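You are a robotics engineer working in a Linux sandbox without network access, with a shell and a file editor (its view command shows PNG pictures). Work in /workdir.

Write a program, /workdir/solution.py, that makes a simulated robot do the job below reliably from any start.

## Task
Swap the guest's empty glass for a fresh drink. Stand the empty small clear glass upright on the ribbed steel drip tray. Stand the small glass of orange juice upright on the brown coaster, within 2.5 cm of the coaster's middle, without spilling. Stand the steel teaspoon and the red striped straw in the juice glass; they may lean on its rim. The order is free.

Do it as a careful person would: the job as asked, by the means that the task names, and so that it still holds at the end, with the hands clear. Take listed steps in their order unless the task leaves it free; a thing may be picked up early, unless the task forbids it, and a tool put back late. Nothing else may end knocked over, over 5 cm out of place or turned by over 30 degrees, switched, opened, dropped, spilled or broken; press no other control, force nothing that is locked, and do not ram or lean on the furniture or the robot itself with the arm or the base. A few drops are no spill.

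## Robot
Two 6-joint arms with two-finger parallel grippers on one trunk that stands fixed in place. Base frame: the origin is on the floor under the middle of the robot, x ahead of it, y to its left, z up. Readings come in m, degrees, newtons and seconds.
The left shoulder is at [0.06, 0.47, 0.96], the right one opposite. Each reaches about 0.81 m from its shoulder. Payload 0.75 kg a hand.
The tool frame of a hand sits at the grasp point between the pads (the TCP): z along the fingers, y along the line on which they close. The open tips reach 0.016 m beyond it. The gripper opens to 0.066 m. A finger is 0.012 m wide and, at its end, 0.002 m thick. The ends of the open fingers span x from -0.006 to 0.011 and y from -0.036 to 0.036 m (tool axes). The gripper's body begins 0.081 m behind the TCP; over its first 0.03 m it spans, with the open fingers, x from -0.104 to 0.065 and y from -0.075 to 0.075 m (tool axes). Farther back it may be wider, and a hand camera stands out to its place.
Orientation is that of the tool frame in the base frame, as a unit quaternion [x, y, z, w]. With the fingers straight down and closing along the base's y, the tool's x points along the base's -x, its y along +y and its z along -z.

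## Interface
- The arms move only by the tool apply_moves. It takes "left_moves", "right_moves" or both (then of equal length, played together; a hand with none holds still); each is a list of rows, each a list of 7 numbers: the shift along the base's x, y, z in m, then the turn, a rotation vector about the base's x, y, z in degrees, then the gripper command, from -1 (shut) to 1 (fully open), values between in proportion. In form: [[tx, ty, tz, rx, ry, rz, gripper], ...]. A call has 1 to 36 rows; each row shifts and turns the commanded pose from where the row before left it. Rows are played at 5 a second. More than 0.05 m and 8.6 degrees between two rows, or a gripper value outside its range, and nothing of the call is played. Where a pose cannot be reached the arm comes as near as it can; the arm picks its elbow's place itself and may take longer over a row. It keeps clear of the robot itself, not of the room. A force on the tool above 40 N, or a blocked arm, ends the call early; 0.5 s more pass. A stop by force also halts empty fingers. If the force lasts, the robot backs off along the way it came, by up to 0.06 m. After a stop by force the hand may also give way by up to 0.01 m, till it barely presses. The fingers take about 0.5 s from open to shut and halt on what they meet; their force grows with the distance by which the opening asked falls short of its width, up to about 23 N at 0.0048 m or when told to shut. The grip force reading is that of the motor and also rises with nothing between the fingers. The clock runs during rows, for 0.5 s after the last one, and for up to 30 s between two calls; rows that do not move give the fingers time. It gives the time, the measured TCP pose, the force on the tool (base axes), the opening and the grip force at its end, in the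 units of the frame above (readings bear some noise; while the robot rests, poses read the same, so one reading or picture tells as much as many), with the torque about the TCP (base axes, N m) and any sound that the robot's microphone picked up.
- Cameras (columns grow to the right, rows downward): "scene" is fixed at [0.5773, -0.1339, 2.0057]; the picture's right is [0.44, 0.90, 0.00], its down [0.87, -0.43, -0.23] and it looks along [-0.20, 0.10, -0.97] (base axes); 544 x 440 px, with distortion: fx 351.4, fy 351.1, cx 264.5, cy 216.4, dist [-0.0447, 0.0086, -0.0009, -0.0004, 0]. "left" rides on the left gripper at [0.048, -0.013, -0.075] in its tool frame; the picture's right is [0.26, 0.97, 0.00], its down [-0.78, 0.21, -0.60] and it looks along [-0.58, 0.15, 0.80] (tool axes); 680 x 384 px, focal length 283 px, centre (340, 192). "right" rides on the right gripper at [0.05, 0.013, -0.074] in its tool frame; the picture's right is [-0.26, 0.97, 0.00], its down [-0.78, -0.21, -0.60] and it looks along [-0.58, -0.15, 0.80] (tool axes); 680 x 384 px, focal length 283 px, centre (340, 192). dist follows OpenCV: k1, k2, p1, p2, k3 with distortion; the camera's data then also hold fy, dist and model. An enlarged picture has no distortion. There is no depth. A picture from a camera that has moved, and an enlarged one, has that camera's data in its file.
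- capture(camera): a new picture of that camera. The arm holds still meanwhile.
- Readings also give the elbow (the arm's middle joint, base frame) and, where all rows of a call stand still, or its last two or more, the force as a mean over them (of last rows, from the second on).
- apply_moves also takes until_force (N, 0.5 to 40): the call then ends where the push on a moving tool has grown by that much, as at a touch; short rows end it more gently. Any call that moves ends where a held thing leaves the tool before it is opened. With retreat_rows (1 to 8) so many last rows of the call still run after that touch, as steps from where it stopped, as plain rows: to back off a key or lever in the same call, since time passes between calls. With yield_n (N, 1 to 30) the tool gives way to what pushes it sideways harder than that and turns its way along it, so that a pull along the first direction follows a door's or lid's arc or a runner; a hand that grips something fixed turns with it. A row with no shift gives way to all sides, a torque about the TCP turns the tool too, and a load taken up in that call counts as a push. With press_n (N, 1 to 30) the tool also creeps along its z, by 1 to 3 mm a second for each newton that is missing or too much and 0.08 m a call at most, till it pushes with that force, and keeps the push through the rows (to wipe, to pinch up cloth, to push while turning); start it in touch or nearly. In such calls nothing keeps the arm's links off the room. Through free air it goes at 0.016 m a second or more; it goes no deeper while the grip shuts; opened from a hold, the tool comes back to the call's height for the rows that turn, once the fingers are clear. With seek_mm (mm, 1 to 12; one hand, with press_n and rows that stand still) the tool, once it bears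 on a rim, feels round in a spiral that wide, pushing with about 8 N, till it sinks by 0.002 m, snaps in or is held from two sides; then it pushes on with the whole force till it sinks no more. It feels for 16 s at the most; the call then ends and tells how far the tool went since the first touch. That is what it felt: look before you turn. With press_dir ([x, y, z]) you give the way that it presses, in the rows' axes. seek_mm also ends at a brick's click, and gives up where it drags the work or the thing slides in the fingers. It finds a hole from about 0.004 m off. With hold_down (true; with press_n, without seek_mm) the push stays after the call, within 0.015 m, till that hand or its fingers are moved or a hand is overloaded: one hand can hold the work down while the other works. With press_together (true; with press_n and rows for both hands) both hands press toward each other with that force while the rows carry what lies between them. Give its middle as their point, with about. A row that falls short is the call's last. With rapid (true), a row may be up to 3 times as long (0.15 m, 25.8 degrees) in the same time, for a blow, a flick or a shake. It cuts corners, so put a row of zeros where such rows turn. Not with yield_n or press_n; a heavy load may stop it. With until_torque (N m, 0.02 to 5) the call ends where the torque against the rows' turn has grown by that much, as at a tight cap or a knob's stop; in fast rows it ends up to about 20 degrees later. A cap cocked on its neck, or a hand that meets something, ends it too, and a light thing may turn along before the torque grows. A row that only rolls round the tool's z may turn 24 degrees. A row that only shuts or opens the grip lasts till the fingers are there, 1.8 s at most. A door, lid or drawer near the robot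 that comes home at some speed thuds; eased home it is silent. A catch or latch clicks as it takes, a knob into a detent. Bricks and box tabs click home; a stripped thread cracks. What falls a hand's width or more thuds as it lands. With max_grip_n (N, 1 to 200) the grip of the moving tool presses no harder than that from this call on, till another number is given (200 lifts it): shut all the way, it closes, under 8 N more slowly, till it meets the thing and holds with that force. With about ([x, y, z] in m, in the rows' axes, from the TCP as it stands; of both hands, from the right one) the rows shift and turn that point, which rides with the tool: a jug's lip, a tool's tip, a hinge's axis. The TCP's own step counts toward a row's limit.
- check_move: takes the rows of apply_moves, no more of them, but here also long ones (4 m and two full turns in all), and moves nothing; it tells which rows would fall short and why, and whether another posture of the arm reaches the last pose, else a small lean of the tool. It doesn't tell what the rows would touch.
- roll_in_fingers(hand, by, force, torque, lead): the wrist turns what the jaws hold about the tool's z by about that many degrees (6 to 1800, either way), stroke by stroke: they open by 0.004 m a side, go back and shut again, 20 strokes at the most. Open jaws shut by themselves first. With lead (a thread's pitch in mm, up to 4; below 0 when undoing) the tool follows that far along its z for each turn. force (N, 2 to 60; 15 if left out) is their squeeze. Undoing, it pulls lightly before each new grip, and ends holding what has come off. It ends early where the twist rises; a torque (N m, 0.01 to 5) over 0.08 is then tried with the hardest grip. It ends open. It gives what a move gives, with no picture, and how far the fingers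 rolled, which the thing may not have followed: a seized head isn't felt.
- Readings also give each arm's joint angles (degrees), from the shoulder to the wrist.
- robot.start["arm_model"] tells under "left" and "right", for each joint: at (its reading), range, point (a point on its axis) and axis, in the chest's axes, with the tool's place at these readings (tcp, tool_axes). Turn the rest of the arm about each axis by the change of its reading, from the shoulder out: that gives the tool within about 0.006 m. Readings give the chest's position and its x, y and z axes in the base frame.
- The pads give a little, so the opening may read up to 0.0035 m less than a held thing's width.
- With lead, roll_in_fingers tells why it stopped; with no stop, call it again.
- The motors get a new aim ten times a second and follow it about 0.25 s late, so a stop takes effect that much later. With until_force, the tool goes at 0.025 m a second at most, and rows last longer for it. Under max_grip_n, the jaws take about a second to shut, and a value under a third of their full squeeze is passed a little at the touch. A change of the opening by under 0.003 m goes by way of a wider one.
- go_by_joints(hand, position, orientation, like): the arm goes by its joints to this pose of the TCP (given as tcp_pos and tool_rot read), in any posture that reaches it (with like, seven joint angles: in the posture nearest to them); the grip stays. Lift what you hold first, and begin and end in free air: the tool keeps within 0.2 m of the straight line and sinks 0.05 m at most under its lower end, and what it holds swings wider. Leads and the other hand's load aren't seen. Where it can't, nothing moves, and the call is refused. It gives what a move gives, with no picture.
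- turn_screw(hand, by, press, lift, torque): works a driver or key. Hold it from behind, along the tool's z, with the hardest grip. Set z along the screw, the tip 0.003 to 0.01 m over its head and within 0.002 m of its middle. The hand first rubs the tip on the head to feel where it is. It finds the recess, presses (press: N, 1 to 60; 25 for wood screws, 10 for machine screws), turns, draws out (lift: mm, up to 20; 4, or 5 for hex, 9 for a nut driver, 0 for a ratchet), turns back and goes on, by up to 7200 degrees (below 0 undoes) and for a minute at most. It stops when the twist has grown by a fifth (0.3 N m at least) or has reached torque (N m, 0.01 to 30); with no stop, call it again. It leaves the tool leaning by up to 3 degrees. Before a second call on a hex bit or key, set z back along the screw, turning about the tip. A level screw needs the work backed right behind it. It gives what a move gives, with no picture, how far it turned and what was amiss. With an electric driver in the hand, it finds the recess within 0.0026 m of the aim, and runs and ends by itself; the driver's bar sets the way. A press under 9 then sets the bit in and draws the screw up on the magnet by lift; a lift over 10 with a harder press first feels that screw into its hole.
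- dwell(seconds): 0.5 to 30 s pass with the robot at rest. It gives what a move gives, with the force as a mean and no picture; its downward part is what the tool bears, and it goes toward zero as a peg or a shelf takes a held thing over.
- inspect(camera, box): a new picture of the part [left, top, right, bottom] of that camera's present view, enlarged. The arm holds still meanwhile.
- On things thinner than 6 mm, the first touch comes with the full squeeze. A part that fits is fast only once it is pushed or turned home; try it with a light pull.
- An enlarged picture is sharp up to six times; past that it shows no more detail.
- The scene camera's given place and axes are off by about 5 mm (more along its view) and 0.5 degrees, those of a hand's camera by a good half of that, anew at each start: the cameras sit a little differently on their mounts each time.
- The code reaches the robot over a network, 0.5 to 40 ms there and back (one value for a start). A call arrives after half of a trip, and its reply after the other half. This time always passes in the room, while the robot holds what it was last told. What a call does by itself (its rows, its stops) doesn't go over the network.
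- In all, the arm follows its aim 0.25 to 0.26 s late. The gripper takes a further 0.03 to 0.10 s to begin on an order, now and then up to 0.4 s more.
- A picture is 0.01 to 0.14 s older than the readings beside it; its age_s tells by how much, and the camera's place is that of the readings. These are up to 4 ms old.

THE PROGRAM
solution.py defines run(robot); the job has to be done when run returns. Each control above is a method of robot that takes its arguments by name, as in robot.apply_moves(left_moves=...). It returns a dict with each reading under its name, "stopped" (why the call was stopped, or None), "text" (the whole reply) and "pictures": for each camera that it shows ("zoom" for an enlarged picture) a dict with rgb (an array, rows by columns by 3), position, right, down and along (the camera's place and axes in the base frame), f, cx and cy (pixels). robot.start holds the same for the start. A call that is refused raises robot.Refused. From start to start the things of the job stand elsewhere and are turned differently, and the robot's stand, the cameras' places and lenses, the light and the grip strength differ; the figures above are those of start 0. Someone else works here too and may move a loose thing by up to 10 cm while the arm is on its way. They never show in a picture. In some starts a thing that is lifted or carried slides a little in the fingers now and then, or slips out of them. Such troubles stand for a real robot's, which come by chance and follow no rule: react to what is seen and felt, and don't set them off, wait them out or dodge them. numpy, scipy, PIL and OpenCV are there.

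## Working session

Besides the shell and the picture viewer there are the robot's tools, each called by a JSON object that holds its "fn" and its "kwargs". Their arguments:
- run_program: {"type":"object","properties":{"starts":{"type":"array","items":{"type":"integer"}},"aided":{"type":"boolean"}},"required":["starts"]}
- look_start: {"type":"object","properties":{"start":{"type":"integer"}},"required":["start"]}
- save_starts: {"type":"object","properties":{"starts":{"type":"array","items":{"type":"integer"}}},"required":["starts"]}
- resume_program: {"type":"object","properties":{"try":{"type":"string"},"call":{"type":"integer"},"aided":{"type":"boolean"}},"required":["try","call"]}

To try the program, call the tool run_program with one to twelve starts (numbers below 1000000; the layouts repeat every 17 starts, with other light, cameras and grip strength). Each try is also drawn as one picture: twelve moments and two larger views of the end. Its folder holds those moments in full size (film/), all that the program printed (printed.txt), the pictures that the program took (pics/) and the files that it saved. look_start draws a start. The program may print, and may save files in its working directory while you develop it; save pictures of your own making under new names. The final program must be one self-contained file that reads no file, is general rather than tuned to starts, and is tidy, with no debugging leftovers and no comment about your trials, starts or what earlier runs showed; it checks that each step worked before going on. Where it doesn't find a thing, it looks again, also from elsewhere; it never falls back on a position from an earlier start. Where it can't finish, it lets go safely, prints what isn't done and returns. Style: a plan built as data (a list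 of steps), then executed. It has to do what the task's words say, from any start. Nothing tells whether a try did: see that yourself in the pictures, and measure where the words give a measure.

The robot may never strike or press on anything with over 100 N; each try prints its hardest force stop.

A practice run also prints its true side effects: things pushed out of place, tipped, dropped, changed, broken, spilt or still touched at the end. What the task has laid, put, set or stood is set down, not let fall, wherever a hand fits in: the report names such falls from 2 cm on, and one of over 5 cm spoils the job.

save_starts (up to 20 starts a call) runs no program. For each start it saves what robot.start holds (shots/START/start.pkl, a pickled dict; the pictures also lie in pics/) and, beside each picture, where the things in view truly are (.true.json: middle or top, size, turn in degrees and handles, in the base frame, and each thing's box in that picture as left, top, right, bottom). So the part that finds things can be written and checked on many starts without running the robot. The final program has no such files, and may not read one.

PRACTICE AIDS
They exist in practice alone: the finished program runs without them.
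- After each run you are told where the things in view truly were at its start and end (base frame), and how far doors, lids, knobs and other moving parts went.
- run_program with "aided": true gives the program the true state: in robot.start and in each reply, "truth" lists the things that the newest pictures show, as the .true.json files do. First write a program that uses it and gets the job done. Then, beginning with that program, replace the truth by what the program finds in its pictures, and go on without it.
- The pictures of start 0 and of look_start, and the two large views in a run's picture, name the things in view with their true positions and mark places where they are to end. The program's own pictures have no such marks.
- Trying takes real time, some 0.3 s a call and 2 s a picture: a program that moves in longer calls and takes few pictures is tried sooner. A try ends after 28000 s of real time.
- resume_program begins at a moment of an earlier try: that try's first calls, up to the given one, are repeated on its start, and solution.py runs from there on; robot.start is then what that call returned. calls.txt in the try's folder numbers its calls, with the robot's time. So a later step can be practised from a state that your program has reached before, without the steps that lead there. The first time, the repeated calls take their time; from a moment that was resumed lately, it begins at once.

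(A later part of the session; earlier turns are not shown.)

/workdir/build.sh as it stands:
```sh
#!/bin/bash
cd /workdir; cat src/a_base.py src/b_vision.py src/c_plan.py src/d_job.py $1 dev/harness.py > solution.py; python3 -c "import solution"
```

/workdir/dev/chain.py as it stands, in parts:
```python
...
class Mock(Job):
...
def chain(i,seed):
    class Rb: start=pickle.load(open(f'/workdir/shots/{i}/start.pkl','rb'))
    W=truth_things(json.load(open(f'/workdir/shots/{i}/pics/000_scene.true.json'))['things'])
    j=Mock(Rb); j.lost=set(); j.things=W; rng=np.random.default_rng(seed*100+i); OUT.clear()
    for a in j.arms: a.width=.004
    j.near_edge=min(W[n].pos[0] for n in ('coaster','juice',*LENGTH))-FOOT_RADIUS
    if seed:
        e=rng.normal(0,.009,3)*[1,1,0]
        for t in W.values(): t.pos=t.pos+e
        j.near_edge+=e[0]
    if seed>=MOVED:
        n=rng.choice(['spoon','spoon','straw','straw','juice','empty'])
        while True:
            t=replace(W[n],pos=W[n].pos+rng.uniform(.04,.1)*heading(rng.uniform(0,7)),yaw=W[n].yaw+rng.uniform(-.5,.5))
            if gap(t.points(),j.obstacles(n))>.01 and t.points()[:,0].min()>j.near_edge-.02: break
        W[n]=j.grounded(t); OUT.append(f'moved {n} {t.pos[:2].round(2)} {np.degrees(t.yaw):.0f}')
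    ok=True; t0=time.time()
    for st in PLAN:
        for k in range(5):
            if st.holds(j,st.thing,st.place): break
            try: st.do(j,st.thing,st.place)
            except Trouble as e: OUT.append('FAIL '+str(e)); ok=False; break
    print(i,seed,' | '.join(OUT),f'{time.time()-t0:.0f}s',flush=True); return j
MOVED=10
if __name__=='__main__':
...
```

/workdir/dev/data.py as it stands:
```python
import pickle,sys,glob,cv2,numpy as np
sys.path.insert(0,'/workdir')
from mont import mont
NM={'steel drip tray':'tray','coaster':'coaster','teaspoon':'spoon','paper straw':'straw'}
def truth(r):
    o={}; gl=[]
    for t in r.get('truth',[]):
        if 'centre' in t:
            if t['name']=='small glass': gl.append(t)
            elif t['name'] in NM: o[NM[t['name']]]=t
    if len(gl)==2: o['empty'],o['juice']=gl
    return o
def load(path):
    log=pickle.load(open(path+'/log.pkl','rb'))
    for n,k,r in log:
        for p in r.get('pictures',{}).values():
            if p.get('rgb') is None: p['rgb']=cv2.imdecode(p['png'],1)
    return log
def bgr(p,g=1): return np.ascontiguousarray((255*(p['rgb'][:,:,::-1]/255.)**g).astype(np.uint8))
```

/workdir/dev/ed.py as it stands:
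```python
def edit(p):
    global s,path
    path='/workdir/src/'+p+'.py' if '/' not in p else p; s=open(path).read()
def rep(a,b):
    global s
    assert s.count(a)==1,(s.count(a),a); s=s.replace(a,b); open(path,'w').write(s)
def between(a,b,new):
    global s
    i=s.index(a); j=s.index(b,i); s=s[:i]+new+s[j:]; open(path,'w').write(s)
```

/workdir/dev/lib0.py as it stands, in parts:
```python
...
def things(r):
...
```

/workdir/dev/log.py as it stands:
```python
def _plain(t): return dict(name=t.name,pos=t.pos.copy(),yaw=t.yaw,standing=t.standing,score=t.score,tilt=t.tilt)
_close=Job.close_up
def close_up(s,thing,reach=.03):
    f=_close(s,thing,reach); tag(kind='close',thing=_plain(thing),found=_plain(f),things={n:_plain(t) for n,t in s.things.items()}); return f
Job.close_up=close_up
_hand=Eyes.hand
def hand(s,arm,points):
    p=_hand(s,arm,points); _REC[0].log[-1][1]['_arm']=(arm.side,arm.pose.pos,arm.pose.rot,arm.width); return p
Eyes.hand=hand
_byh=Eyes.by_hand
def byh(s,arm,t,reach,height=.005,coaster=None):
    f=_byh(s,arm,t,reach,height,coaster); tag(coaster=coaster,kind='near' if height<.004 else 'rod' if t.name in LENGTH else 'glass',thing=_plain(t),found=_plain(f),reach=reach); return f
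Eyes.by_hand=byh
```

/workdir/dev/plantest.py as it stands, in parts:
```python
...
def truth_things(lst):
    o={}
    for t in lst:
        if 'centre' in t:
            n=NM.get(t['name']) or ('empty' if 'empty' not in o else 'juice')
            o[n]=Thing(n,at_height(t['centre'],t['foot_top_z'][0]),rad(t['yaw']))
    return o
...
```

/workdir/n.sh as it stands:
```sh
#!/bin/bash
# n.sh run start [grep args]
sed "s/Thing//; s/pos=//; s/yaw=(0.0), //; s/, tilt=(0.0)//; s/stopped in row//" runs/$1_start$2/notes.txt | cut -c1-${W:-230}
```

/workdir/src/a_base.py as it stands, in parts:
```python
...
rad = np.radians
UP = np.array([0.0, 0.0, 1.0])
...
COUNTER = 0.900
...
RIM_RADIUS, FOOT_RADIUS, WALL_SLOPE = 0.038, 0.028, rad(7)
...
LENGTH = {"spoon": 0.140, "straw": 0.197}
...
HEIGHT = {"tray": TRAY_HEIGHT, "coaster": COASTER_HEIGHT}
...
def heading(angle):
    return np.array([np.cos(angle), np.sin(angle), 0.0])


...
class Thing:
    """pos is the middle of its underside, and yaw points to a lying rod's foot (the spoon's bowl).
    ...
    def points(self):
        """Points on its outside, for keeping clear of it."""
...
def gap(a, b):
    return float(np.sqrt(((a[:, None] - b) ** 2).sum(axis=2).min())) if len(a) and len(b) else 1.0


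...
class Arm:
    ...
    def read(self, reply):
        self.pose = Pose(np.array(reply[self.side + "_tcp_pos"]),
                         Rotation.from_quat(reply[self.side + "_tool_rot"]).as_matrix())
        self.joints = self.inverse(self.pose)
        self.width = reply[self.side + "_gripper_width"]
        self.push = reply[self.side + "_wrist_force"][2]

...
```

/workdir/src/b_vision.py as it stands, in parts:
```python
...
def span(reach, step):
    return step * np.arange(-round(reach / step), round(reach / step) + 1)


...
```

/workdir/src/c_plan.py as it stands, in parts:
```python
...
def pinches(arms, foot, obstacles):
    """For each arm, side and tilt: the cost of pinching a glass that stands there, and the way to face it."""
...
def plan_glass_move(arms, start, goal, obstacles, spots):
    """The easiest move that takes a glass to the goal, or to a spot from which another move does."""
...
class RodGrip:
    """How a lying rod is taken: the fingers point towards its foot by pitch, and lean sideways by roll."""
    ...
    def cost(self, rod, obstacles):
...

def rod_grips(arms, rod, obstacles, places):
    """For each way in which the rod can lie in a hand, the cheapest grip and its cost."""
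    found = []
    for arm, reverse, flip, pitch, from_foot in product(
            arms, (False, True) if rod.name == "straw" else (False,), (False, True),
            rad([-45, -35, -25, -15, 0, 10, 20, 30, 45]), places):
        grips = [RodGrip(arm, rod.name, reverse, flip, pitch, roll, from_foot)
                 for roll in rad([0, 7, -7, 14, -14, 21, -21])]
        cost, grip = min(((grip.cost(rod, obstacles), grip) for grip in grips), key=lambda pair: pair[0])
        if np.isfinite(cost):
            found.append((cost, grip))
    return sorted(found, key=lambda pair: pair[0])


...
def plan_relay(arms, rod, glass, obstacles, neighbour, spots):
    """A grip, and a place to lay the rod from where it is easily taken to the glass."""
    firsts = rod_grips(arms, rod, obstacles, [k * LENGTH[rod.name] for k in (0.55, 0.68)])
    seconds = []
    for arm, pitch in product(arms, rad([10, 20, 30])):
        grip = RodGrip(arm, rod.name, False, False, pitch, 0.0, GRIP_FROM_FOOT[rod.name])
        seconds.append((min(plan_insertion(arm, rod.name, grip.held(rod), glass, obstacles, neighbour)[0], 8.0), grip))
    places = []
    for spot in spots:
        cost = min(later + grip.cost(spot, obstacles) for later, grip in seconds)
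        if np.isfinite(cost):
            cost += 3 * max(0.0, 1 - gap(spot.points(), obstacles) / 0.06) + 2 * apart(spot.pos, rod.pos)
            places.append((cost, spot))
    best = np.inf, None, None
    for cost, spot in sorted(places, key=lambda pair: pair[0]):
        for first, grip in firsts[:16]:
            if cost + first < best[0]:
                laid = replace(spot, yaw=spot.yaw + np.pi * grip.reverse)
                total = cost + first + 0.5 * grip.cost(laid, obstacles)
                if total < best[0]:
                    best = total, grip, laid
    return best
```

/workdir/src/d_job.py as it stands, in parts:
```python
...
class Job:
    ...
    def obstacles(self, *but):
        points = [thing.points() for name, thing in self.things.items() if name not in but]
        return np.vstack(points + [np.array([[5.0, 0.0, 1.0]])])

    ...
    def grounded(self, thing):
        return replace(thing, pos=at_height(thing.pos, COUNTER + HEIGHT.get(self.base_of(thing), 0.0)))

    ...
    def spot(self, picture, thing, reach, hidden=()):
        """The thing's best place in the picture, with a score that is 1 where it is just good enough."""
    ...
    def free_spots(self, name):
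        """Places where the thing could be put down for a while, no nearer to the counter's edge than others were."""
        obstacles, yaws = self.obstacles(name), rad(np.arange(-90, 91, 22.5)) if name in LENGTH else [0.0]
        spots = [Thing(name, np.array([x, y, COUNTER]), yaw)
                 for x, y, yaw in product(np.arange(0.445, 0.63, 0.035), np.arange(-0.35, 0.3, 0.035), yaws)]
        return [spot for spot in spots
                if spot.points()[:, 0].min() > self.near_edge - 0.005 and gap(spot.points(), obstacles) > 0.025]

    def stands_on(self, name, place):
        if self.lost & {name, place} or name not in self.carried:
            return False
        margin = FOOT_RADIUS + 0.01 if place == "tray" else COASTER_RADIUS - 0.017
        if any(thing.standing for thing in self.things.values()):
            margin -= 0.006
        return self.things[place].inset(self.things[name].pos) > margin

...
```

```bash
cd /workdir; python3 - <<'EOF'
exec(open('/workdir/dev/ed.py').read())
edit('c_plan')
between("def rod_grips(","        cost, grip = min(",'''def rod_grips(arms, rod, obstacles, places, rolls=(0, 7, -7, 14, -14, 21, -21)):
    """For each way in which the rod can lie in a hand, the cheapest grip and its cost."""
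    found = []
    for arm, reverse, flip, pitch, from_foot in product(
            arms, (False, True) if rod.name == "straw" else (False,), (False, True),
            rad([-45, -35, -25, -15, 0, 10, 20, 30, 45]), places):
        grips = [RodGrip(arm, rod.name, reverse, flip, pitch, roll, from_foot) for roll in rad(rolls)]
''')
rep("""    firsts = rod_grips(arms, rod, obstacles, [k * LENGTH[rod.name] for k in (0.55, 0.68)])
""","""    firsts = rod_grips(arms, rod, obstacles, LENGTH[rod.name] * np.array([0.55, 0.68]))
    if not firsts or firsts[0][0] > 6:
        firsts = rod_grips(arms, rod, obstacles, LENGTH[rod.name] * np.array([0.38, 0.55, 0.68, 0.85]),
                           (0, *range(7, 36, 7), *range(-7, -36, -7)))
""")
EOF
cat > dev/reach.py <<'EOF'
exec(open('/workdir/dev/chain.py').read().split("MOVED=10")[0])
name=sys.argv[1]; N=int(sys.argv[2])
for i in range(17):
    class Rb: start=pickle.load(open(f'/workdir/shots/{i}/start.pkl','rb'))
    W=truth_things(json.load(open(f'/workdir/shots/{i}/pics/000_scene.true.json'))['things'])
    j=Mock(Rb); j.lost=set(); j.things=W; rng=np.random.default_rng(i)
    j.near_edge=min(W[n].pos[0] for n in ('coaster','juice'))-FOOT_RADIUS
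    if name!='empty': W['empty']=j.grounded(replace(W['empty'],pos=W['tray'].pos))
    if name in LENGTH: W['juice']=j.grounded(replace(W['juice'],pos=W['coaster'].pos))
    t0=W[name]; out=[]
    for k in range(N):
        while True:
            t=replace(t0,pos=t0.pos+rng.uniform(.05,.1)*heading(rng.uniform(0,7)),yaw=t0.yaw+rng.uniform(-.2,.2))
            if gap(t.points(),j.obstacles(name,*(['coaster'] if name=='empty' else [])))>.01 and t.pos[0]>.375: break
        W[name]=t=j.grounded(t); ob=j.obstacles(name)
        if name in LENGTH:
            a=rod_grips(j.arms,t,ob,LENGTH[name]*np.array([.55,.68])); ca=a[0][0] if a else np.inf
            if ca>6:
                b=rod_grips(j.arms,t,ob,LENGTH[name]*np.array([.38,.55,.68,.85]),(0,*range(7,36,7),*range(-7,-36,-7)))
                out.append(f"{t.pos[:2].round(2)} {np.degrees(t.yaw):.0f}: {ca:.0f}->"+(f"{b[0][0]:.1f} p{np.degrees(b[0][1].pitch):.0f} r{np.degrees(b[0][1].roll):.0f} f{b[0][1].from_foot:.3f}" if b else 'INF'))
        else:
            place='tray' if name=='empty' else 'coaster'
            m=plan_glass_move(j.arms,t.pos,W[place].pos+HEIGHT[place]*UP,ob,j.free_spots(name))
            if m.cost>9: out.append(f"{t.pos[:2].round(2)} {m.cost:.0f} start {min(v[0] for v in pinches(j.arms,t.pos,ob).values()):.1f} spots {len(j.free_spots(name))}")
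    print(i,len(out),' | '.join(out),flush=True)
EOF
(OMP_NUM_THREADS=1 python3 dev/reach.py spoon 12 > /tmp/r1.txt 2>&1 &); OMP_NUM_THREADS=1 timeout 560 python3 dev/reach.py empty 10; cat /tmp/r1.txt
```

```text
0 0 
1 0 
2 0 
3 0 
4 0 
5 2 [ 0.53 -0.07] inf start 0.6 spots 12 | [ 0.55 -0.03] inf start 1.1 spots 12
6 0 
7 0 
8 0 
9 0 
10 2 [0.66 0.11] inf start inf spots 36 | [0.67 0.09] inf start inf spots 36
11 0 
12 0 
13 2 [ 0.54 -0.04] inf start 2.0 spots 23 | [ 0.45 -0.14] inf start 0.1 spots 23
14 0 
15 1 [ 0.53 -0.05] inf start 2.3 spots 20
16 0 
0 0 
1 3 [ 0.67 -0.08] -159: 8->4.4 p-45 r0 f0.053 | [ 0.64 -0.04] -153: 7->3.9 p-45 r0 f0.053 | [ 0.65 -0.05] -148: 7->4.1 p-45 r0 f0.053
2 0 
3 0 
4 3 [ 0.57 -0.06] 146: 11->7.2 p-45 r0 f0.053 | [ 0.62 -0.14] 136: 9->8.9 p-25 r-21 f0.053 | [ 0.6  -0.11] 147: 7->6.5 p-35 r-14 f0.053
5 0 
6 0 
7 0 
8 4 [ 0.63 -0.16] 136: 8->8.0 p-25 r-21 f0.053 | [ 0.66 -0.21] 138: 7->6.0 p-35 r-14 f0.053 | [ 0.57 -0.12] 132: 7->7.1 p-25 r-14 f0.095 | [ 0.62 -0.16] 137: 8->7.4 p-35 r-14 f0.053
9 2 [ 0.61 -0.05] -53: 7->3.5 p45 r0 f0.119 | [ 0.61 -0.05] -37: 7->3.7 p45 r0 f0.119
10 5 [ 0.65 -0.05] -149: inf->4.4 p-45 r0 f0.053 | [ 0.73 -0.19] -161: 7->4.3 p-45 r0 f0.053 | [ 0.69 -0.06] -151: inf->INF | [ 0.7  -0.14] -163: 7->4.6 p-45 r0 f0.053 | [ 0.67 -0.09] -158: 8->4.3 p-45 r0 f0.053
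11 0 
12 0 
13 0 
14 0 
15 0 
16 0 
```

```bash
cd /workdir; python3 - <<'EOF'
exec(open('/workdir/dev/ed.py').read())
edit('c_plan')
between("    firsts = rod_grips(arms, rod, obstacles, LENGTH[rod.name] * np.array([0.55, 0.68]))","    seconds = []",'''    places = LENGTH[rod.name] * np.array([0.55, 0.68, 0.42, 0.85])
    firsts = (rod_grips(arms, rod, obstacles, places[:2], most_roll=21)
              or rod_grips(arms, rod, obstacles, places, most_roll=35))
''')
rep("def rod_grips(arms, rod, obstacles, places, rolls=(0, 7, -7, 14, -14, 21, -21)):","def rod_grips(arms, rod, obstacles, places, most_roll=21):")
rep("for roll in rad(rolls)]","for roll in rad(span(most_roll, 7))]")
rep("places[:2], most_roll=21)\n              or rod_grips","places[:2]) or rod_grips")
rep("firsts = (rod_grips(arms, rod, obstacles, places[:2]) or rod_grips(arms, rod, obstacles, places, most_roll=35))","firsts = rod_grips(arms, rod, obstacles, along[:2]) or rod_grips(arms, rod, obstacles, along, most_roll=35)")
rep("    places = LENGTH[rod.name] * np.array([0.55, 0.68, 0.42, 0.85])","    along = LENGTH[rod.name] * np.array([0.55, 0.68, 0.42, 0.85])")
edit('d_job')
between("        obstacles, yaws = self.obstacles(name), rad(","    def stands_on(",'''        obstacles, yaws = self.obstacles(name), rad(np.arange(-90, 91, 22.5)) if name in LENGTH else [0.0]
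        spots = [Thing(name, np.array([x, y, COUNTER]), yaw)
                 for x, y, yaw in product(np.arange(0.445, 0.63, 0.035), np.arange(-0.35, 0.3, 0.035), yaws)]
        spots = [spot for spot in spots
                 if spot.points()[:, 0].min() > self.near_edge - 0.005 and gap(spot.points(), obstacles) > 0.025]
        if name == "empty" and "coaster" not in self.lost:
            on_coaster = self.grounded(Thing(name, self.things["coaster"].pos))
            if gap(on_coaster.points(), self.obstacles(name, "coaster")) > 0.025:
                spots.append(on_coaster)
        return spots

''')
EOF
sed -i 's/,LENGTH\[name\]\*np.array(\[.38,.55,.68,.85\]),(0,\*range(7,36,7),\*range(-7,-36,-7)))/,LENGTH[name]*np.array([.42,.55,.68,.85]),35)/' dev/reach.py
(OMP_NUM_THREADS=1 python3 dev/reach.py juice 10 > /tmp/r1.txt 2>&1 &); OMP_NUM_THREADS=1 timeout 560 python3 dev/reach.py empty 10 | grep -v " 0 $"; sleep 20; grep -v " 0 $" /tmp/r1.txt; ./build.sh dev/log.py
```

```text
10 2 [0.66 0.11] inf start inf spots 37 | [0.67 0.09] inf start inf spots 37
11 1 [0.68 0.07] inf start inf spots 46
12 1 [ 0.59 -0.01] inf start inf spots 48
```

{"fn": "run_program", "kwargs": {"starts": [98,107,108,109,110,111,113,114,115,116,117,118], "aided": true}}

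```text
start 98: the program ran to its end; ended at 248 s after 157 calls; force stops 0; side effects: none; picture: runs/015_start98/film.png
truly, at the start (base frame, m): small glass middle [0.46, -0.045, 0.949], turned -90.0 degrees; steel drip tray middle [0.459, 0.134, 0.905], turned -174.0 degrees; small glass middle [0.558, -0.133, 0.943], turned -99.0 degrees; coaster middle [0.46, -0.045, 0.903], turned -90.0 degrees; teaspoon middle [0.487, -0.323, 0.907], turned 10.0 degrees; small glass top [0.558, -0.133, 0.908], turned -99.0 degrees; paper straw middle [0.588, -0.468, 0.903], turned 17.0 degrees
truly, at the end (base frame, m): small glass middle [0.47, 0.129, 0.954], turned -94.0 degrees; steel drip tray middle [0.459, 0.134, 0.905], turned -174.0 degrees; small glass middle [0.468, -0.047, 0.949], turned -103.0 degrees; coaster middle [0.461, -0.045, 0.903], turned -90.0 degrees; teaspoon middle [0.485, -0.053, 0.972], turned -173.0 degrees; small glass top [0.468, -0.047, 0.914], turned -103.0 degrees; paper straw middle [0.492, -0.059, 1.0], turned 146.0 degrees
all done

start 107: the program ran to its end; ended at 298 s after 196 calls; force stops 0; side effects: none; picture: runs/015_start107/film.png
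truly, at the start (base frame, m): small glass middle [0.46, -0.014, 0.949], turned -90.0 degrees; steel drip tray middle [0.612, 0.231, 0.905], turned 88.0 degrees; small glass middle [0.577, -0.159, 0.943], turned 12.0 degrees; coaster middle [0.46, -0.014, 0.903], turned -90.0 degrees; teaspoon middle [0.541, -0.301, 0.907], turned 173.0 degrees; small glass top [0.577, -0.159, 0.908], turned 12.0 degrees; paper straw middle [0.594, -0.365, 0.903], turned -2.0 degrees
truly, at the end (base frame, m): small glass middle [0.605, 0.212, 0.954], turned -90.0 degrees; steel drip tray middle [0.612, 0.231, 0.905], turned 88.0 degrees; small glass middle [0.454, -0.01, 0.949], turned 29.0 degrees; coaster middle [0.461, -0.014, 0.903], turned -90.0 degrees; teaspoon middle [0.464, 0.004, 0.97], turned -117.0 degrees; small glass top [0.454, -0.01, 0.914], turned 29.0 degrees; paper straw middle [0.438, 0.023, 0.998], turned -79.0 degrees
all done

start 108: the program ran to its end; ended at 159 s after 161 calls; force stops 0; side effects: small glass tipped; spilled 89 ml or g; small glass was dropped, not set down; something was spilt; picture: runs/015_start108/film.png
truly, at the start (base frame, m): small glass middle [0.46, 0.093, 0.949], turned -90.0 degrees; steel drip tray middle [0.487, 0.337, 0.905], turned -114.0 degrees; small glass middle [0.416, -0.064, 0.943], turned -106.0 degrees; coaster middle [0.46, 0.093, 0.903], turned -90.0 degrees; teaspoon middle [0.517, -0.194, 0.907], turned 34.0 degrees; small glass top [0.416, -0.064, 0.908], turned -106.0 degrees; paper straw middle [0.511, -0.33, 0.903], turned 24.0 degrees
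truly, at the end (base frame, m): small glass middle [0.493, 0.354, 0.954], turned -85.0 degrees; steel drip tray middle [0.487, 0.337, 0.905], turned -114.0 degrees; coaster middle [0.46, 0.093, 0.903], turned -90.0 degrees; teaspoon middle [0.517, -0.194, 0.907], turned 34.0 degrees; paper straw middle [0.511, -0.33, 0.903], turned 24.0 degrees
stand the juice on the coaster: the left arm stopped: stopped in row 2 (left hand): the held thing left the tool; the commanded pose is now the measured one
stand the juice on the coaster: the hand cameras do not show the juice
stand the juice on the coaster: the hand cameras do not show the juice
stand the juice on the coaster: the juice is nowhere to be seen
stand the teaspoon in the juice: the juice is nowhere to be seen
stand the straw in the juice: the juice is nowhere to be seen
not done: stand the juice on the coaster
not done: stand the teaspoon in the juice
not done: stand the straw in the juice

start 109: the program ran to its end; ended at 268 s after 183 calls; force stops 0; side effects: none; picture: runs/015_start109/film.png
truly, at the start (base frame, m): small glass middle [0.41, 0.021, 0.949], turned -90.0 degrees; steel drip tray middle [0.429, 0.212, 0.905], turned 2.0 degrees; small glass middle [0.391, -0.158, 0.943], turned -67.0 degrees; coaster middle [0.41, 0.021, 0.903], turned -90.0 degrees; teaspoon middle [0.56, -0.218, 0.907], turned -123.0 degrees; small glass top [0.391, -0.158, 0.908], turned -67.0 degrees; paper straw middle [0.541, -0.324, 0.903], turned 173.0 degrees
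truly, at the end (base frame, m): small glass middle [0.417, 0.198, 0.954], turned -92.0 degrees; steel drip tray middle [0.429, 0.212, 0.905], turned 2.0 degrees; small glass middle [0.412, 0.021, 0.949], turned -36.0 degrees; coaster middle [0.411, 0.022, 0.903], turned -90.0 degrees; teaspoon middle [0.419, 0.037, 0.971], turned -100.0 degrees; small glass top [0.412, 0.021, 0.914], turned -36.0 degrees; paper straw middle [0.383, 0.044, 0.998], turned 125.0 degrees
all done

start 110: the program ran to its end; ended at 312 s after 194 calls; force stops 0; side effects: none; picture: runs/015_start110/film.png
truly, at the start (base frame, m): small glass middle [0.41, -0.003, 0.949], turned -90.0 degrees; steel drip tray middle [0.464, 0.318, 0.905], turned 148.0 degrees; small glass middle [0.387, -0.23, 0.943], turned 146.0 degrees; coaster middle [0.41, -0.003, 0.903], turned -90.0 degrees; teaspoon middle [0.573, -0.197, 0.907], turned 140.0 degrees; small glass top [0.387, -0.23, 0.908], turned 146.0 degrees; paper straw middle [0.569, -0.413, 0.903], turned -14.0 degrees
truly, at the end (base frame, m): small glass middle [0.468, 0.306, 0.954], turned -77.0 degrees; steel drip tray middle [0.464, 0.318, 0.905], turned 148.0 degrees; small glass middle [0.412, 0.012, 0.949], turned -161.0 degrees; coaster middle [0.41, -0.003, 0.903], turned -90.0 degrees; teaspoon middle [0.431, 0.015, 0.971], turned -151.0 degrees; small glass top [0.412, 0.012, 0.914], turned -161.0 degrees; paper straw middle [0.435, -0.016, 0.997], turned 140.0 degrees
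all done

start 111: the program ran to its end; ended at 292 s after 183 calls; force stops 0; side effects: none; picture: runs/015_start111/film.png
truly, at the start (base frame, m): small glass middle [0.41, 0.178, 0.949], turned -90.0 degrees; steel drip tray middle [0.574, 0.415, 0.905], turned 147.0 degrees; small glass middle [0.54, 0.093, 0.943], turned -54.0 degrees; coaster middle [0.41, 0.178, 0.903], turned -90.0 degrees; teaspoon middle [0.514, -0.061, 0.907], turned -42.0 degrees; small glass top [0.54, 0.093, 0.908], turned -54.0 degrees; paper straw middle [0.504, -0.187, 0.903], turned 6.0 degrees
truly, at the end (base frame, m): small glass middle [0.577, 0.404, 0.954], turned -40.0 degrees; steel drip tray middle [0.574, 0.415, 0.905], turned 147.0 degrees; small glass middle [0.417, 0.172, 0.949], turned -67.0 degrees; coaster middle [0.41, 0.177, 0.903], turned -90.0 degrees; teaspoon middle [0.405, 0.156, 0.972], turned 79.0 degrees; small glass top [0.417, 0.172, 0.914], turned -67.0 degrees; paper straw middle [0.394, 0.158, 1.0], turned 24.0 degrees
stand the teaspoon in the juice: the spoon has moved
all done

start 113: the program ran to its end; ended at 338 s after 227 calls; force stops 0; side effects: none; picture: runs/015_start113/film.png
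truly, at the start (base frame, m): small glass middle [0.46, 0.249, 0.949], turned -90.0 degrees; steel drip tray middle [0.607, 0.442, 0.905], turned -154.0 degrees; small glass middle [0.588, 0.089, 0.943], turned -5.0 degrees; coaster middle [0.46, 0.249, 0.903], turned -90.0 degrees; teaspoon middle [0.539, -0.075, 0.907], turned -105.0 degrees; small glass top [0.588, 0.089, 0.908], turned -5.0 degrees; paper straw middle [0.534, -0.227, 0.903], turned 5.0 degrees
truly, at the end (base frame, m): small glass middle [0.631, 0.443, 0.954], turned -57.0 degrees; steel drip tray middle [0.607, 0.442, 0.905], turned -154.0 degrees; small glass middle [0.475, 0.245, 0.949], turned 5.0 degrees; coaster middle [0.461, 0.248, 0.903], turned -90.0 degrees; teaspoon middle [0.49, 0.237, 0.972], turned 146.0 degrees; small glass top [0.475, 0.245, 0.914], turned 5.0 degrees; paper straw middle [0.501, 0.256, 0.998], turned 28.0 degrees
all done

start 114: the program ran to its end; ended at 350 s after 233 calls; force stops 0; side effects: none; picture: runs/015_start114/film.png
truly, at the start (base frame, m): small glass middle [0.375, 0.14, 0.949], turned -90.0 degrees; steel drip tray middle [0.519, 0.295, 0.905], turned 84.0 degrees; small glass middle [0.498, -0.028, 0.943], turned -159.0 degrees; coaster middle [0.375, 0.14, 0.903], turned -90.0 degrees; teaspoon middle [0.528, -0.139, 0.907], turned 163.0 degrees; small glass top [0.498, -0.028, 0.908], turned -159.0 degrees; paper straw middle [0.53, -0.272, 0.903], turned -144.0 degrees
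truly, at the end (base frame, m): small glass middle [0.518, 0.288, 0.954], turned -68.0 degrees; steel drip tray middle [0.519, 0.295, 0.905], turned 84.0 degrees; small glass middle [0.378, 0.141, 0.949], turned -149.0 degrees; coaster middle [0.376, 0.138, 0.903], turned -90.0 degrees; teaspoon middle [0.389, 0.128, 0.97], turned 144.0 degrees; small glass top [0.378, 0.141, 0.914], turned -149.0 degrees; paper straw middle [0.356, 0.131, 1.001], turned -151.0 degrees
all done

start 115: the program ran to its end; ended at 239 s after 151 calls; force stops 0; side effects: none; picture: runs/015_start115/film.png
truly, at the start (base frame, m): small glass middle [0.46, -0.045, 0.949], turned -90.0 degrees; steel drip tray middle [0.459, 0.134, 0.905], turned -174.0 degrees; small glass middle [0.558, -0.133, 0.943], turned -99.0 degrees; coaster middle [0.46, -0.045, 0.903], turned -90.0 degrees; teaspoon middle [0.487, -0.323, 0.907], turned 10.0 degrees; small glass top [0.558, -0.133, 0.908], turned -99.0 degrees; paper straw middle [0.588, -0.468, 0.903], turned 17.0 degrees
truly, at the end (base frame, m): small glass middle [0.451, 0.129, 0.954], turned -92.0 degrees; steel drip tray middle [0.459, 0.134, 0.905], turned -174.0 degrees; small glass middle [0.462, -0.037, 0.949], turned -78.0 degrees; coaster middle [0.461, -0.044, 0.903], turned -90.0 degrees; teaspoon middle [0.482, -0.034, 0.972], turned -146.0 degrees; small glass top [0.462, -0.037, 0.914], turned -78.0 degrees; paper straw middle [0.483, -0.065, 0.995], turned 134.0 degrees
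all done

start 116: the program ran to its end; ended at 300 s after 187 calls; force stops 0; side effects: none; picture: runs/015_start116/film.png
truly, at the start (base frame, m): small glass middle [0.41, -0.03, 0.949], turned -90.0 degrees; steel drip tray middle [0.519, 0.247, 0.905], turned -135.0 degrees; small glass middle [0.515, -0.129, 0.943], turned -145.0 degrees; coaster middle [0.41, -0.03, 0.903], turned -90.0 degrees; teaspoon middle [0.472, -0.323, 0.907], turned 7.0 degrees; small glass top [0.515, -0.129, 0.908], turned -145.0 degrees; paper straw middle [0.585, -0.411, 0.903], turned 6.0 degrees
truly, at the end (base frame, m): small glass middle [0.534, 0.248, 0.954], turned -70.0 degrees; steel drip tray middle [0.519, 0.247, 0.905], turned -135.0 degrees; small glass middle [0.409, -0.029, 0.949], turned -129.0 degrees; coaster middle [0.411, -0.03, 0.903], turned -90.0 degrees; teaspoon middle [0.429, -0.034, 0.972], turned -165.0 degrees; small glass top [0.409, -0.029, 0.914], turned -129.0 degrees; paper straw middle [0.427, -0.05, 0.999], turned 133.0 degrees
stand the straw in the juice: the straw has moved
stand the straw in the juice: the juice has moved
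all done

start 117: the program ran to its end; ended at 270 s after 181 calls; force stops 0; side effects: none; picture: runs/015_start117/film.png
truly, at the start (base frame, m): small glass middle [0.46, -0.006, 0.949], turned -90.0 degrees; steel drip tray middle [0.473, 0.198, 0.905], turned -171.0 degrees; small glass middle [0.501, -0.133, 0.943], turned 121.0 degrees; coaster middle [0.46, -0.006, 0.903], turned -90.0 degrees; teaspoon middle [0.569, -0.286, 0.907], turned -13.0 degrees; small glass top [0.501, -0.133, 0.908], turned 121.0 degrees; paper straw middle [0.551, -0.407, 0.903], turned -48.0 degrees
truly, at the end (base frame, m): small glass middle [0.467, 0.18, 0.954], turned -47.0 degrees; steel drip tray middle [0.473, 0.198, 0.905], turned -171.0 degrees; small glass middle [0.468, -0.005, 0.949], turned 127.0 degrees; coaster middle [0.46, -0.005, 0.903], turned -90.0 degrees; teaspoon middle [0.464, 0.012, 0.97], turned -76.0 degrees; small glass top [0.468, -0.005, 0.914], turned 127.0 degrees; paper straw middle [0.43, 0.001, 1.001], turned -27.0 degrees
stand the teaspoon in the juice: the spoon has moved
all done

start 118: the program ran to its end; ended at 242 s after 157 calls; force stops 0; side effects: none; picture: runs/015_start118/film.png
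truly, at the start (base frame, m): small glass middle [0.46, 0.135, 0.949], turned -90.0 degrees; steel drip tray middle [0.547, 0.433, 0.905], turned -178.0 degrees; small glass middle [0.426, 0.012, 0.943], turned 52.0 degrees; coaster middle [0.46, 0.135, 0.903], turned -90.0 degrees; teaspoon middle [0.528, -0.073, 0.907], turned 1.0 degrees; small glass top [0.426, 0.012, 0.908], turned 52.0 degrees; paper straw middle [0.508, -0.354, 0.903], turned -138.0 degrees
truly, at the end (base frame, m): small glass middle [0.565, 0.438, 0.954], turned -56.0 degrees; steel drip tray middle [0.547, 0.433, 0.905], turned -178.0 degrees; small glass middle [0.461, 0.138, 0.949], turned 91.0 degrees; coaster middle [0.461, 0.135, 0.903], turned -90.0 degrees; teaspoon middle [0.454, 0.121, 0.97], turned 80.0 degrees; small glass top [0.461, 0.138, 0.914], turned 91.0 degrees; paper straw middle [0.441, 0.111, 0.997], turned -142.0 degrees
all done
```

```bash
cd /workdir; W=230 ./n.sh 015 108 | grep -v " look " | sed -n '11,26p'; python3 - <<'EOF'
exec(open('/workdir/dev/vis.py').read())
log=load('runs/015_start108')
for i,(n,k,r) in enumerate(log):
    if n=='apply_moves' and 60<i<76:
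        side='left' if 'left_moves' in k else 'right'
        m=np.array(k.get(side+'_moves'))
        print(i,r['time'],len(m),(m[:,:3].sum(0)*1e3).round(1),round(m[-1,6],2),r[side+'_tcp_pos'],r[side+'_wrist_force'],r[side+'_gripper_width'],r[side+'_grip_force'],r['stopped'],[(t['centre'],t['tilt']) for t in r['truth'] if t['name']=='small glass' and 'centre' in t])
        if r['stopped']: print(r['text'])
EOF
```

```text
[36 64s c39] under way tcp [0.506, 0.388, 1.019] miss [0, 0, 1] w 3.9 | true [0.493, 0.353, 0.981] yaw -86.0 tilt 1 z [0.937, 1.024]
[36 64s c39] carried tcp [0.506, 0.388, 1.019] miss [0, 0, 1] w 3.9 | true [0.493, 0.353, 0.981] yaw -86.0 tilt 1 z [0.937, 1.024]
[45 71s c39] open tcp [0.506, 0.388, 0.992] miss [0, 0, 0] w 39.6 | true [0.493, 0.354, 0.954] yaw -85.0 tilt 0 z [0.911, 0.996]
[53 75s c41] glass juice left side 1 tilt 36 cost 1.4
[55 83s c43] hand ('juice', ([ 0.422, -0.056,  0.903]), yaw=(-0.000), score=0.698, tilt=((0.036), (0.039), 0.0)) tcp [0.385, -0.006, 1.021] miss [-2, 1, -9] w 65.7 | true [0.416, -0.064, 0.943] yaw -106.0 tilt 0 z [0.9, 0.985]
[58 90s c43] before shut tcp [0.449, -0.03, 0.982] miss [1, 1, 1] w 45.7 | true [0.416, -0.064, 0.943] yaw -106.0 tilt 0 z [0.9, 0.985]
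[59 92s c43] shut tcp [0.449, -0.03, 0.982] miss [1, 1, 1] w 4.0 | true [0.423, -0.063, 0.945] yaw -98.0 tilt 5 z [0.898, 0.992]
[60 93s c43] lifted tcp [0.451, -0.024, 1.001] miss [0, -1, -13] w 4.0 | true [0.424, -0.056, 0.964] yaw -98.0 tilt 5 z [0.917, 1.012]
[61 95s c43] under way tcp [0.462, 0.014, 1.013] miss [0, 0, -2] w 4.0 | true [0.436, -0.018, 0.976] yaw -99.0 tilt 5 z [0.929, 1.023]
[62 96s c43] under way tcp [0.482, 0.078, 1.017] miss [1, -1, 3] w 4.0 | true [0.455, 0.047, 0.981] yaw -103.0 tilt 5 z [0.934, 1.029]
[63 97s c43] under way tcp [0.495, 0.122, 1.018] miss [1, -1, 3] w 10.3 | true [0.489, 0.108, 0.957] yaw -95.0 tilt 28 z [0.894, 1.02]
[63 97s c43] carried tcp [0.495, 0.122, 1.018] miss [1, -1, 3] w 10.3 | true [0.489, 0.108, 0.957] yaw -95.0 tilt 28 z [0.894, 1.02]
[65 99s c43] TROUBLE the left arm stopped:  2 (left hand): the held thing left the tool; the commanded pose is now the measured one | true [0.04, -0.567, 0.039] yaw 23.0 tilt 89 z [-0.016, 0.093]
[103 130s c47] sweep ('juice', ([ 0.510, -0.163,  0.9       ]), score=0.557, tilt=(0.0, 0.0, 0.0)) | true [-0.281, -0.052, 0.034] yaw -3.0 tilt 84 z [-0.019, 0.087]
[103 130s c47] TROUBLE the hand cameras do not show the juice | true [-0.281, -0.052, 0.034] yaw -3.0 tilt 84 z [-0.019, 0.087]
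[139 156s c50] sweep ('juice', ([0.445, 0.239, 0.9       ]), score=0.559, tilt=(0.0, 0.0, 0.0)) | true [-0.281, -0.052, 0.034] yaw -3.0 tilt 84 z [-0.019, 0.087]
61 94.6 4 [10.1 39.   3.4] -1.0 [0.4616, 0.0143, 1.0127] [16.9, -20.1, 1.0] 0.004 33.1 None [([0.493, 0.354, 0.954], 0), ([0.436, -0.018, 0.976], 5)]
62 96.0 4 [19. 64.  1.] -1.0 [0.4818, 0.0775, 1.0174] [16.2, -15.2, -0.1] 0.004 32.5 None [([0.493, 0.354, 0.954], 0), ([0.455, 0.047, 0.981], 5)]
63 97.3 4 [11.5 45.7 -2.9] -1.0 [0.4952, 0.1224, 1.0182] [16.1, -10.9, 0.3] 0.0103 0.9 None [([0.493, 0.354, 0.954], 0), ([0.489, 0.108, 0.957], 28)]
64 98.0 1 [  1.   -1.8 -29.4] -1.0 [0.4938, 0.1236, 1.0092] [4.5, -3.0, 5.1] 0.0003 25.7 None [([0.493, 0.354, 0.954], 0), ([0.295, 0.017, 0.79], 176)]
65 98.9 2 [ 1.5 -2.9  2.4] -1.0 [0.4932, 0.122, 1.0095] [7.6, -6.0, 5.2] 0.0003 25.3 stopped in row 2 (left hand): the held thing left the tool; the commanded pose is now the measured one [([0.493, 0.354, 0.954], 0), ([0.04, -0.567, 0.039], 89)]
time: 98.9
left_tcp_pos: [0.4932, 0.122, 1.0095]
left_tool_rot: [0.334, 0.886, -0.177, 0.268]
left_wrist_force: [7.6, -6.0, 5.2]
left_ft_torque: [0.26, 0.27, -0.15]
left_gripper_width: 0.0003
left_grip_force: 25.3
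left_joint angles: [34.5, 17.2, 0.0, 84.4, 17.2, 43.8, -15.6]
left_elbow: [0.1812, 0.3884, 1.2283]
right_tcp_pos: [0.2608, -0.6419, 1.1259]
right_tool_rot: [0.343, 0.939, 0.008, 0.004]
right_wrist_force: [0.2, -1.3, 0.2]
right_ft_torque: [-0.01, -0.03, -0.02]
right_gripper_width: 0.066
right_grip_force: 0.1
right_joint angles: [-41.3, -16.7, 0.0, 95.0, 1.0, 101.7, -1.1]
right_elbow: [0.0383, -0.4495, 1.2639]
left joints allow a turn about the tool's z of: [160.0, -190.0]
chest position: [0.0002, 0.0, 0.9601]
chest axes: [[1.0, 0.0, 0.0], [0.0, 1.0, 0.0], [0.0, 0.0, 1.0]]
heard: thud, thud, thud
stopped in row 2 (left hand): the held thing left the tool; the commanded pose is now the measured one
66 100.0 2 [0. 0. 0.] -0.09 [0.4931, 0.1222, 1.0093] [6.9, -4.9, 4.4] 0.03 0.0 None [([0.493, 0.354, 0.954], 0), ([-0.274, -0.058, 0.039], 78)]
67 104.6 20 [-230.2  519.5  112.6] -0.09 [0.2676, 0.6451, 1.1276] [9.6, 6.9, 6.4] 0.03 0.0 None [([0.493, 0.354, 0.954], 0), ([-0.281, -0.052, 0.034], 84)]
```

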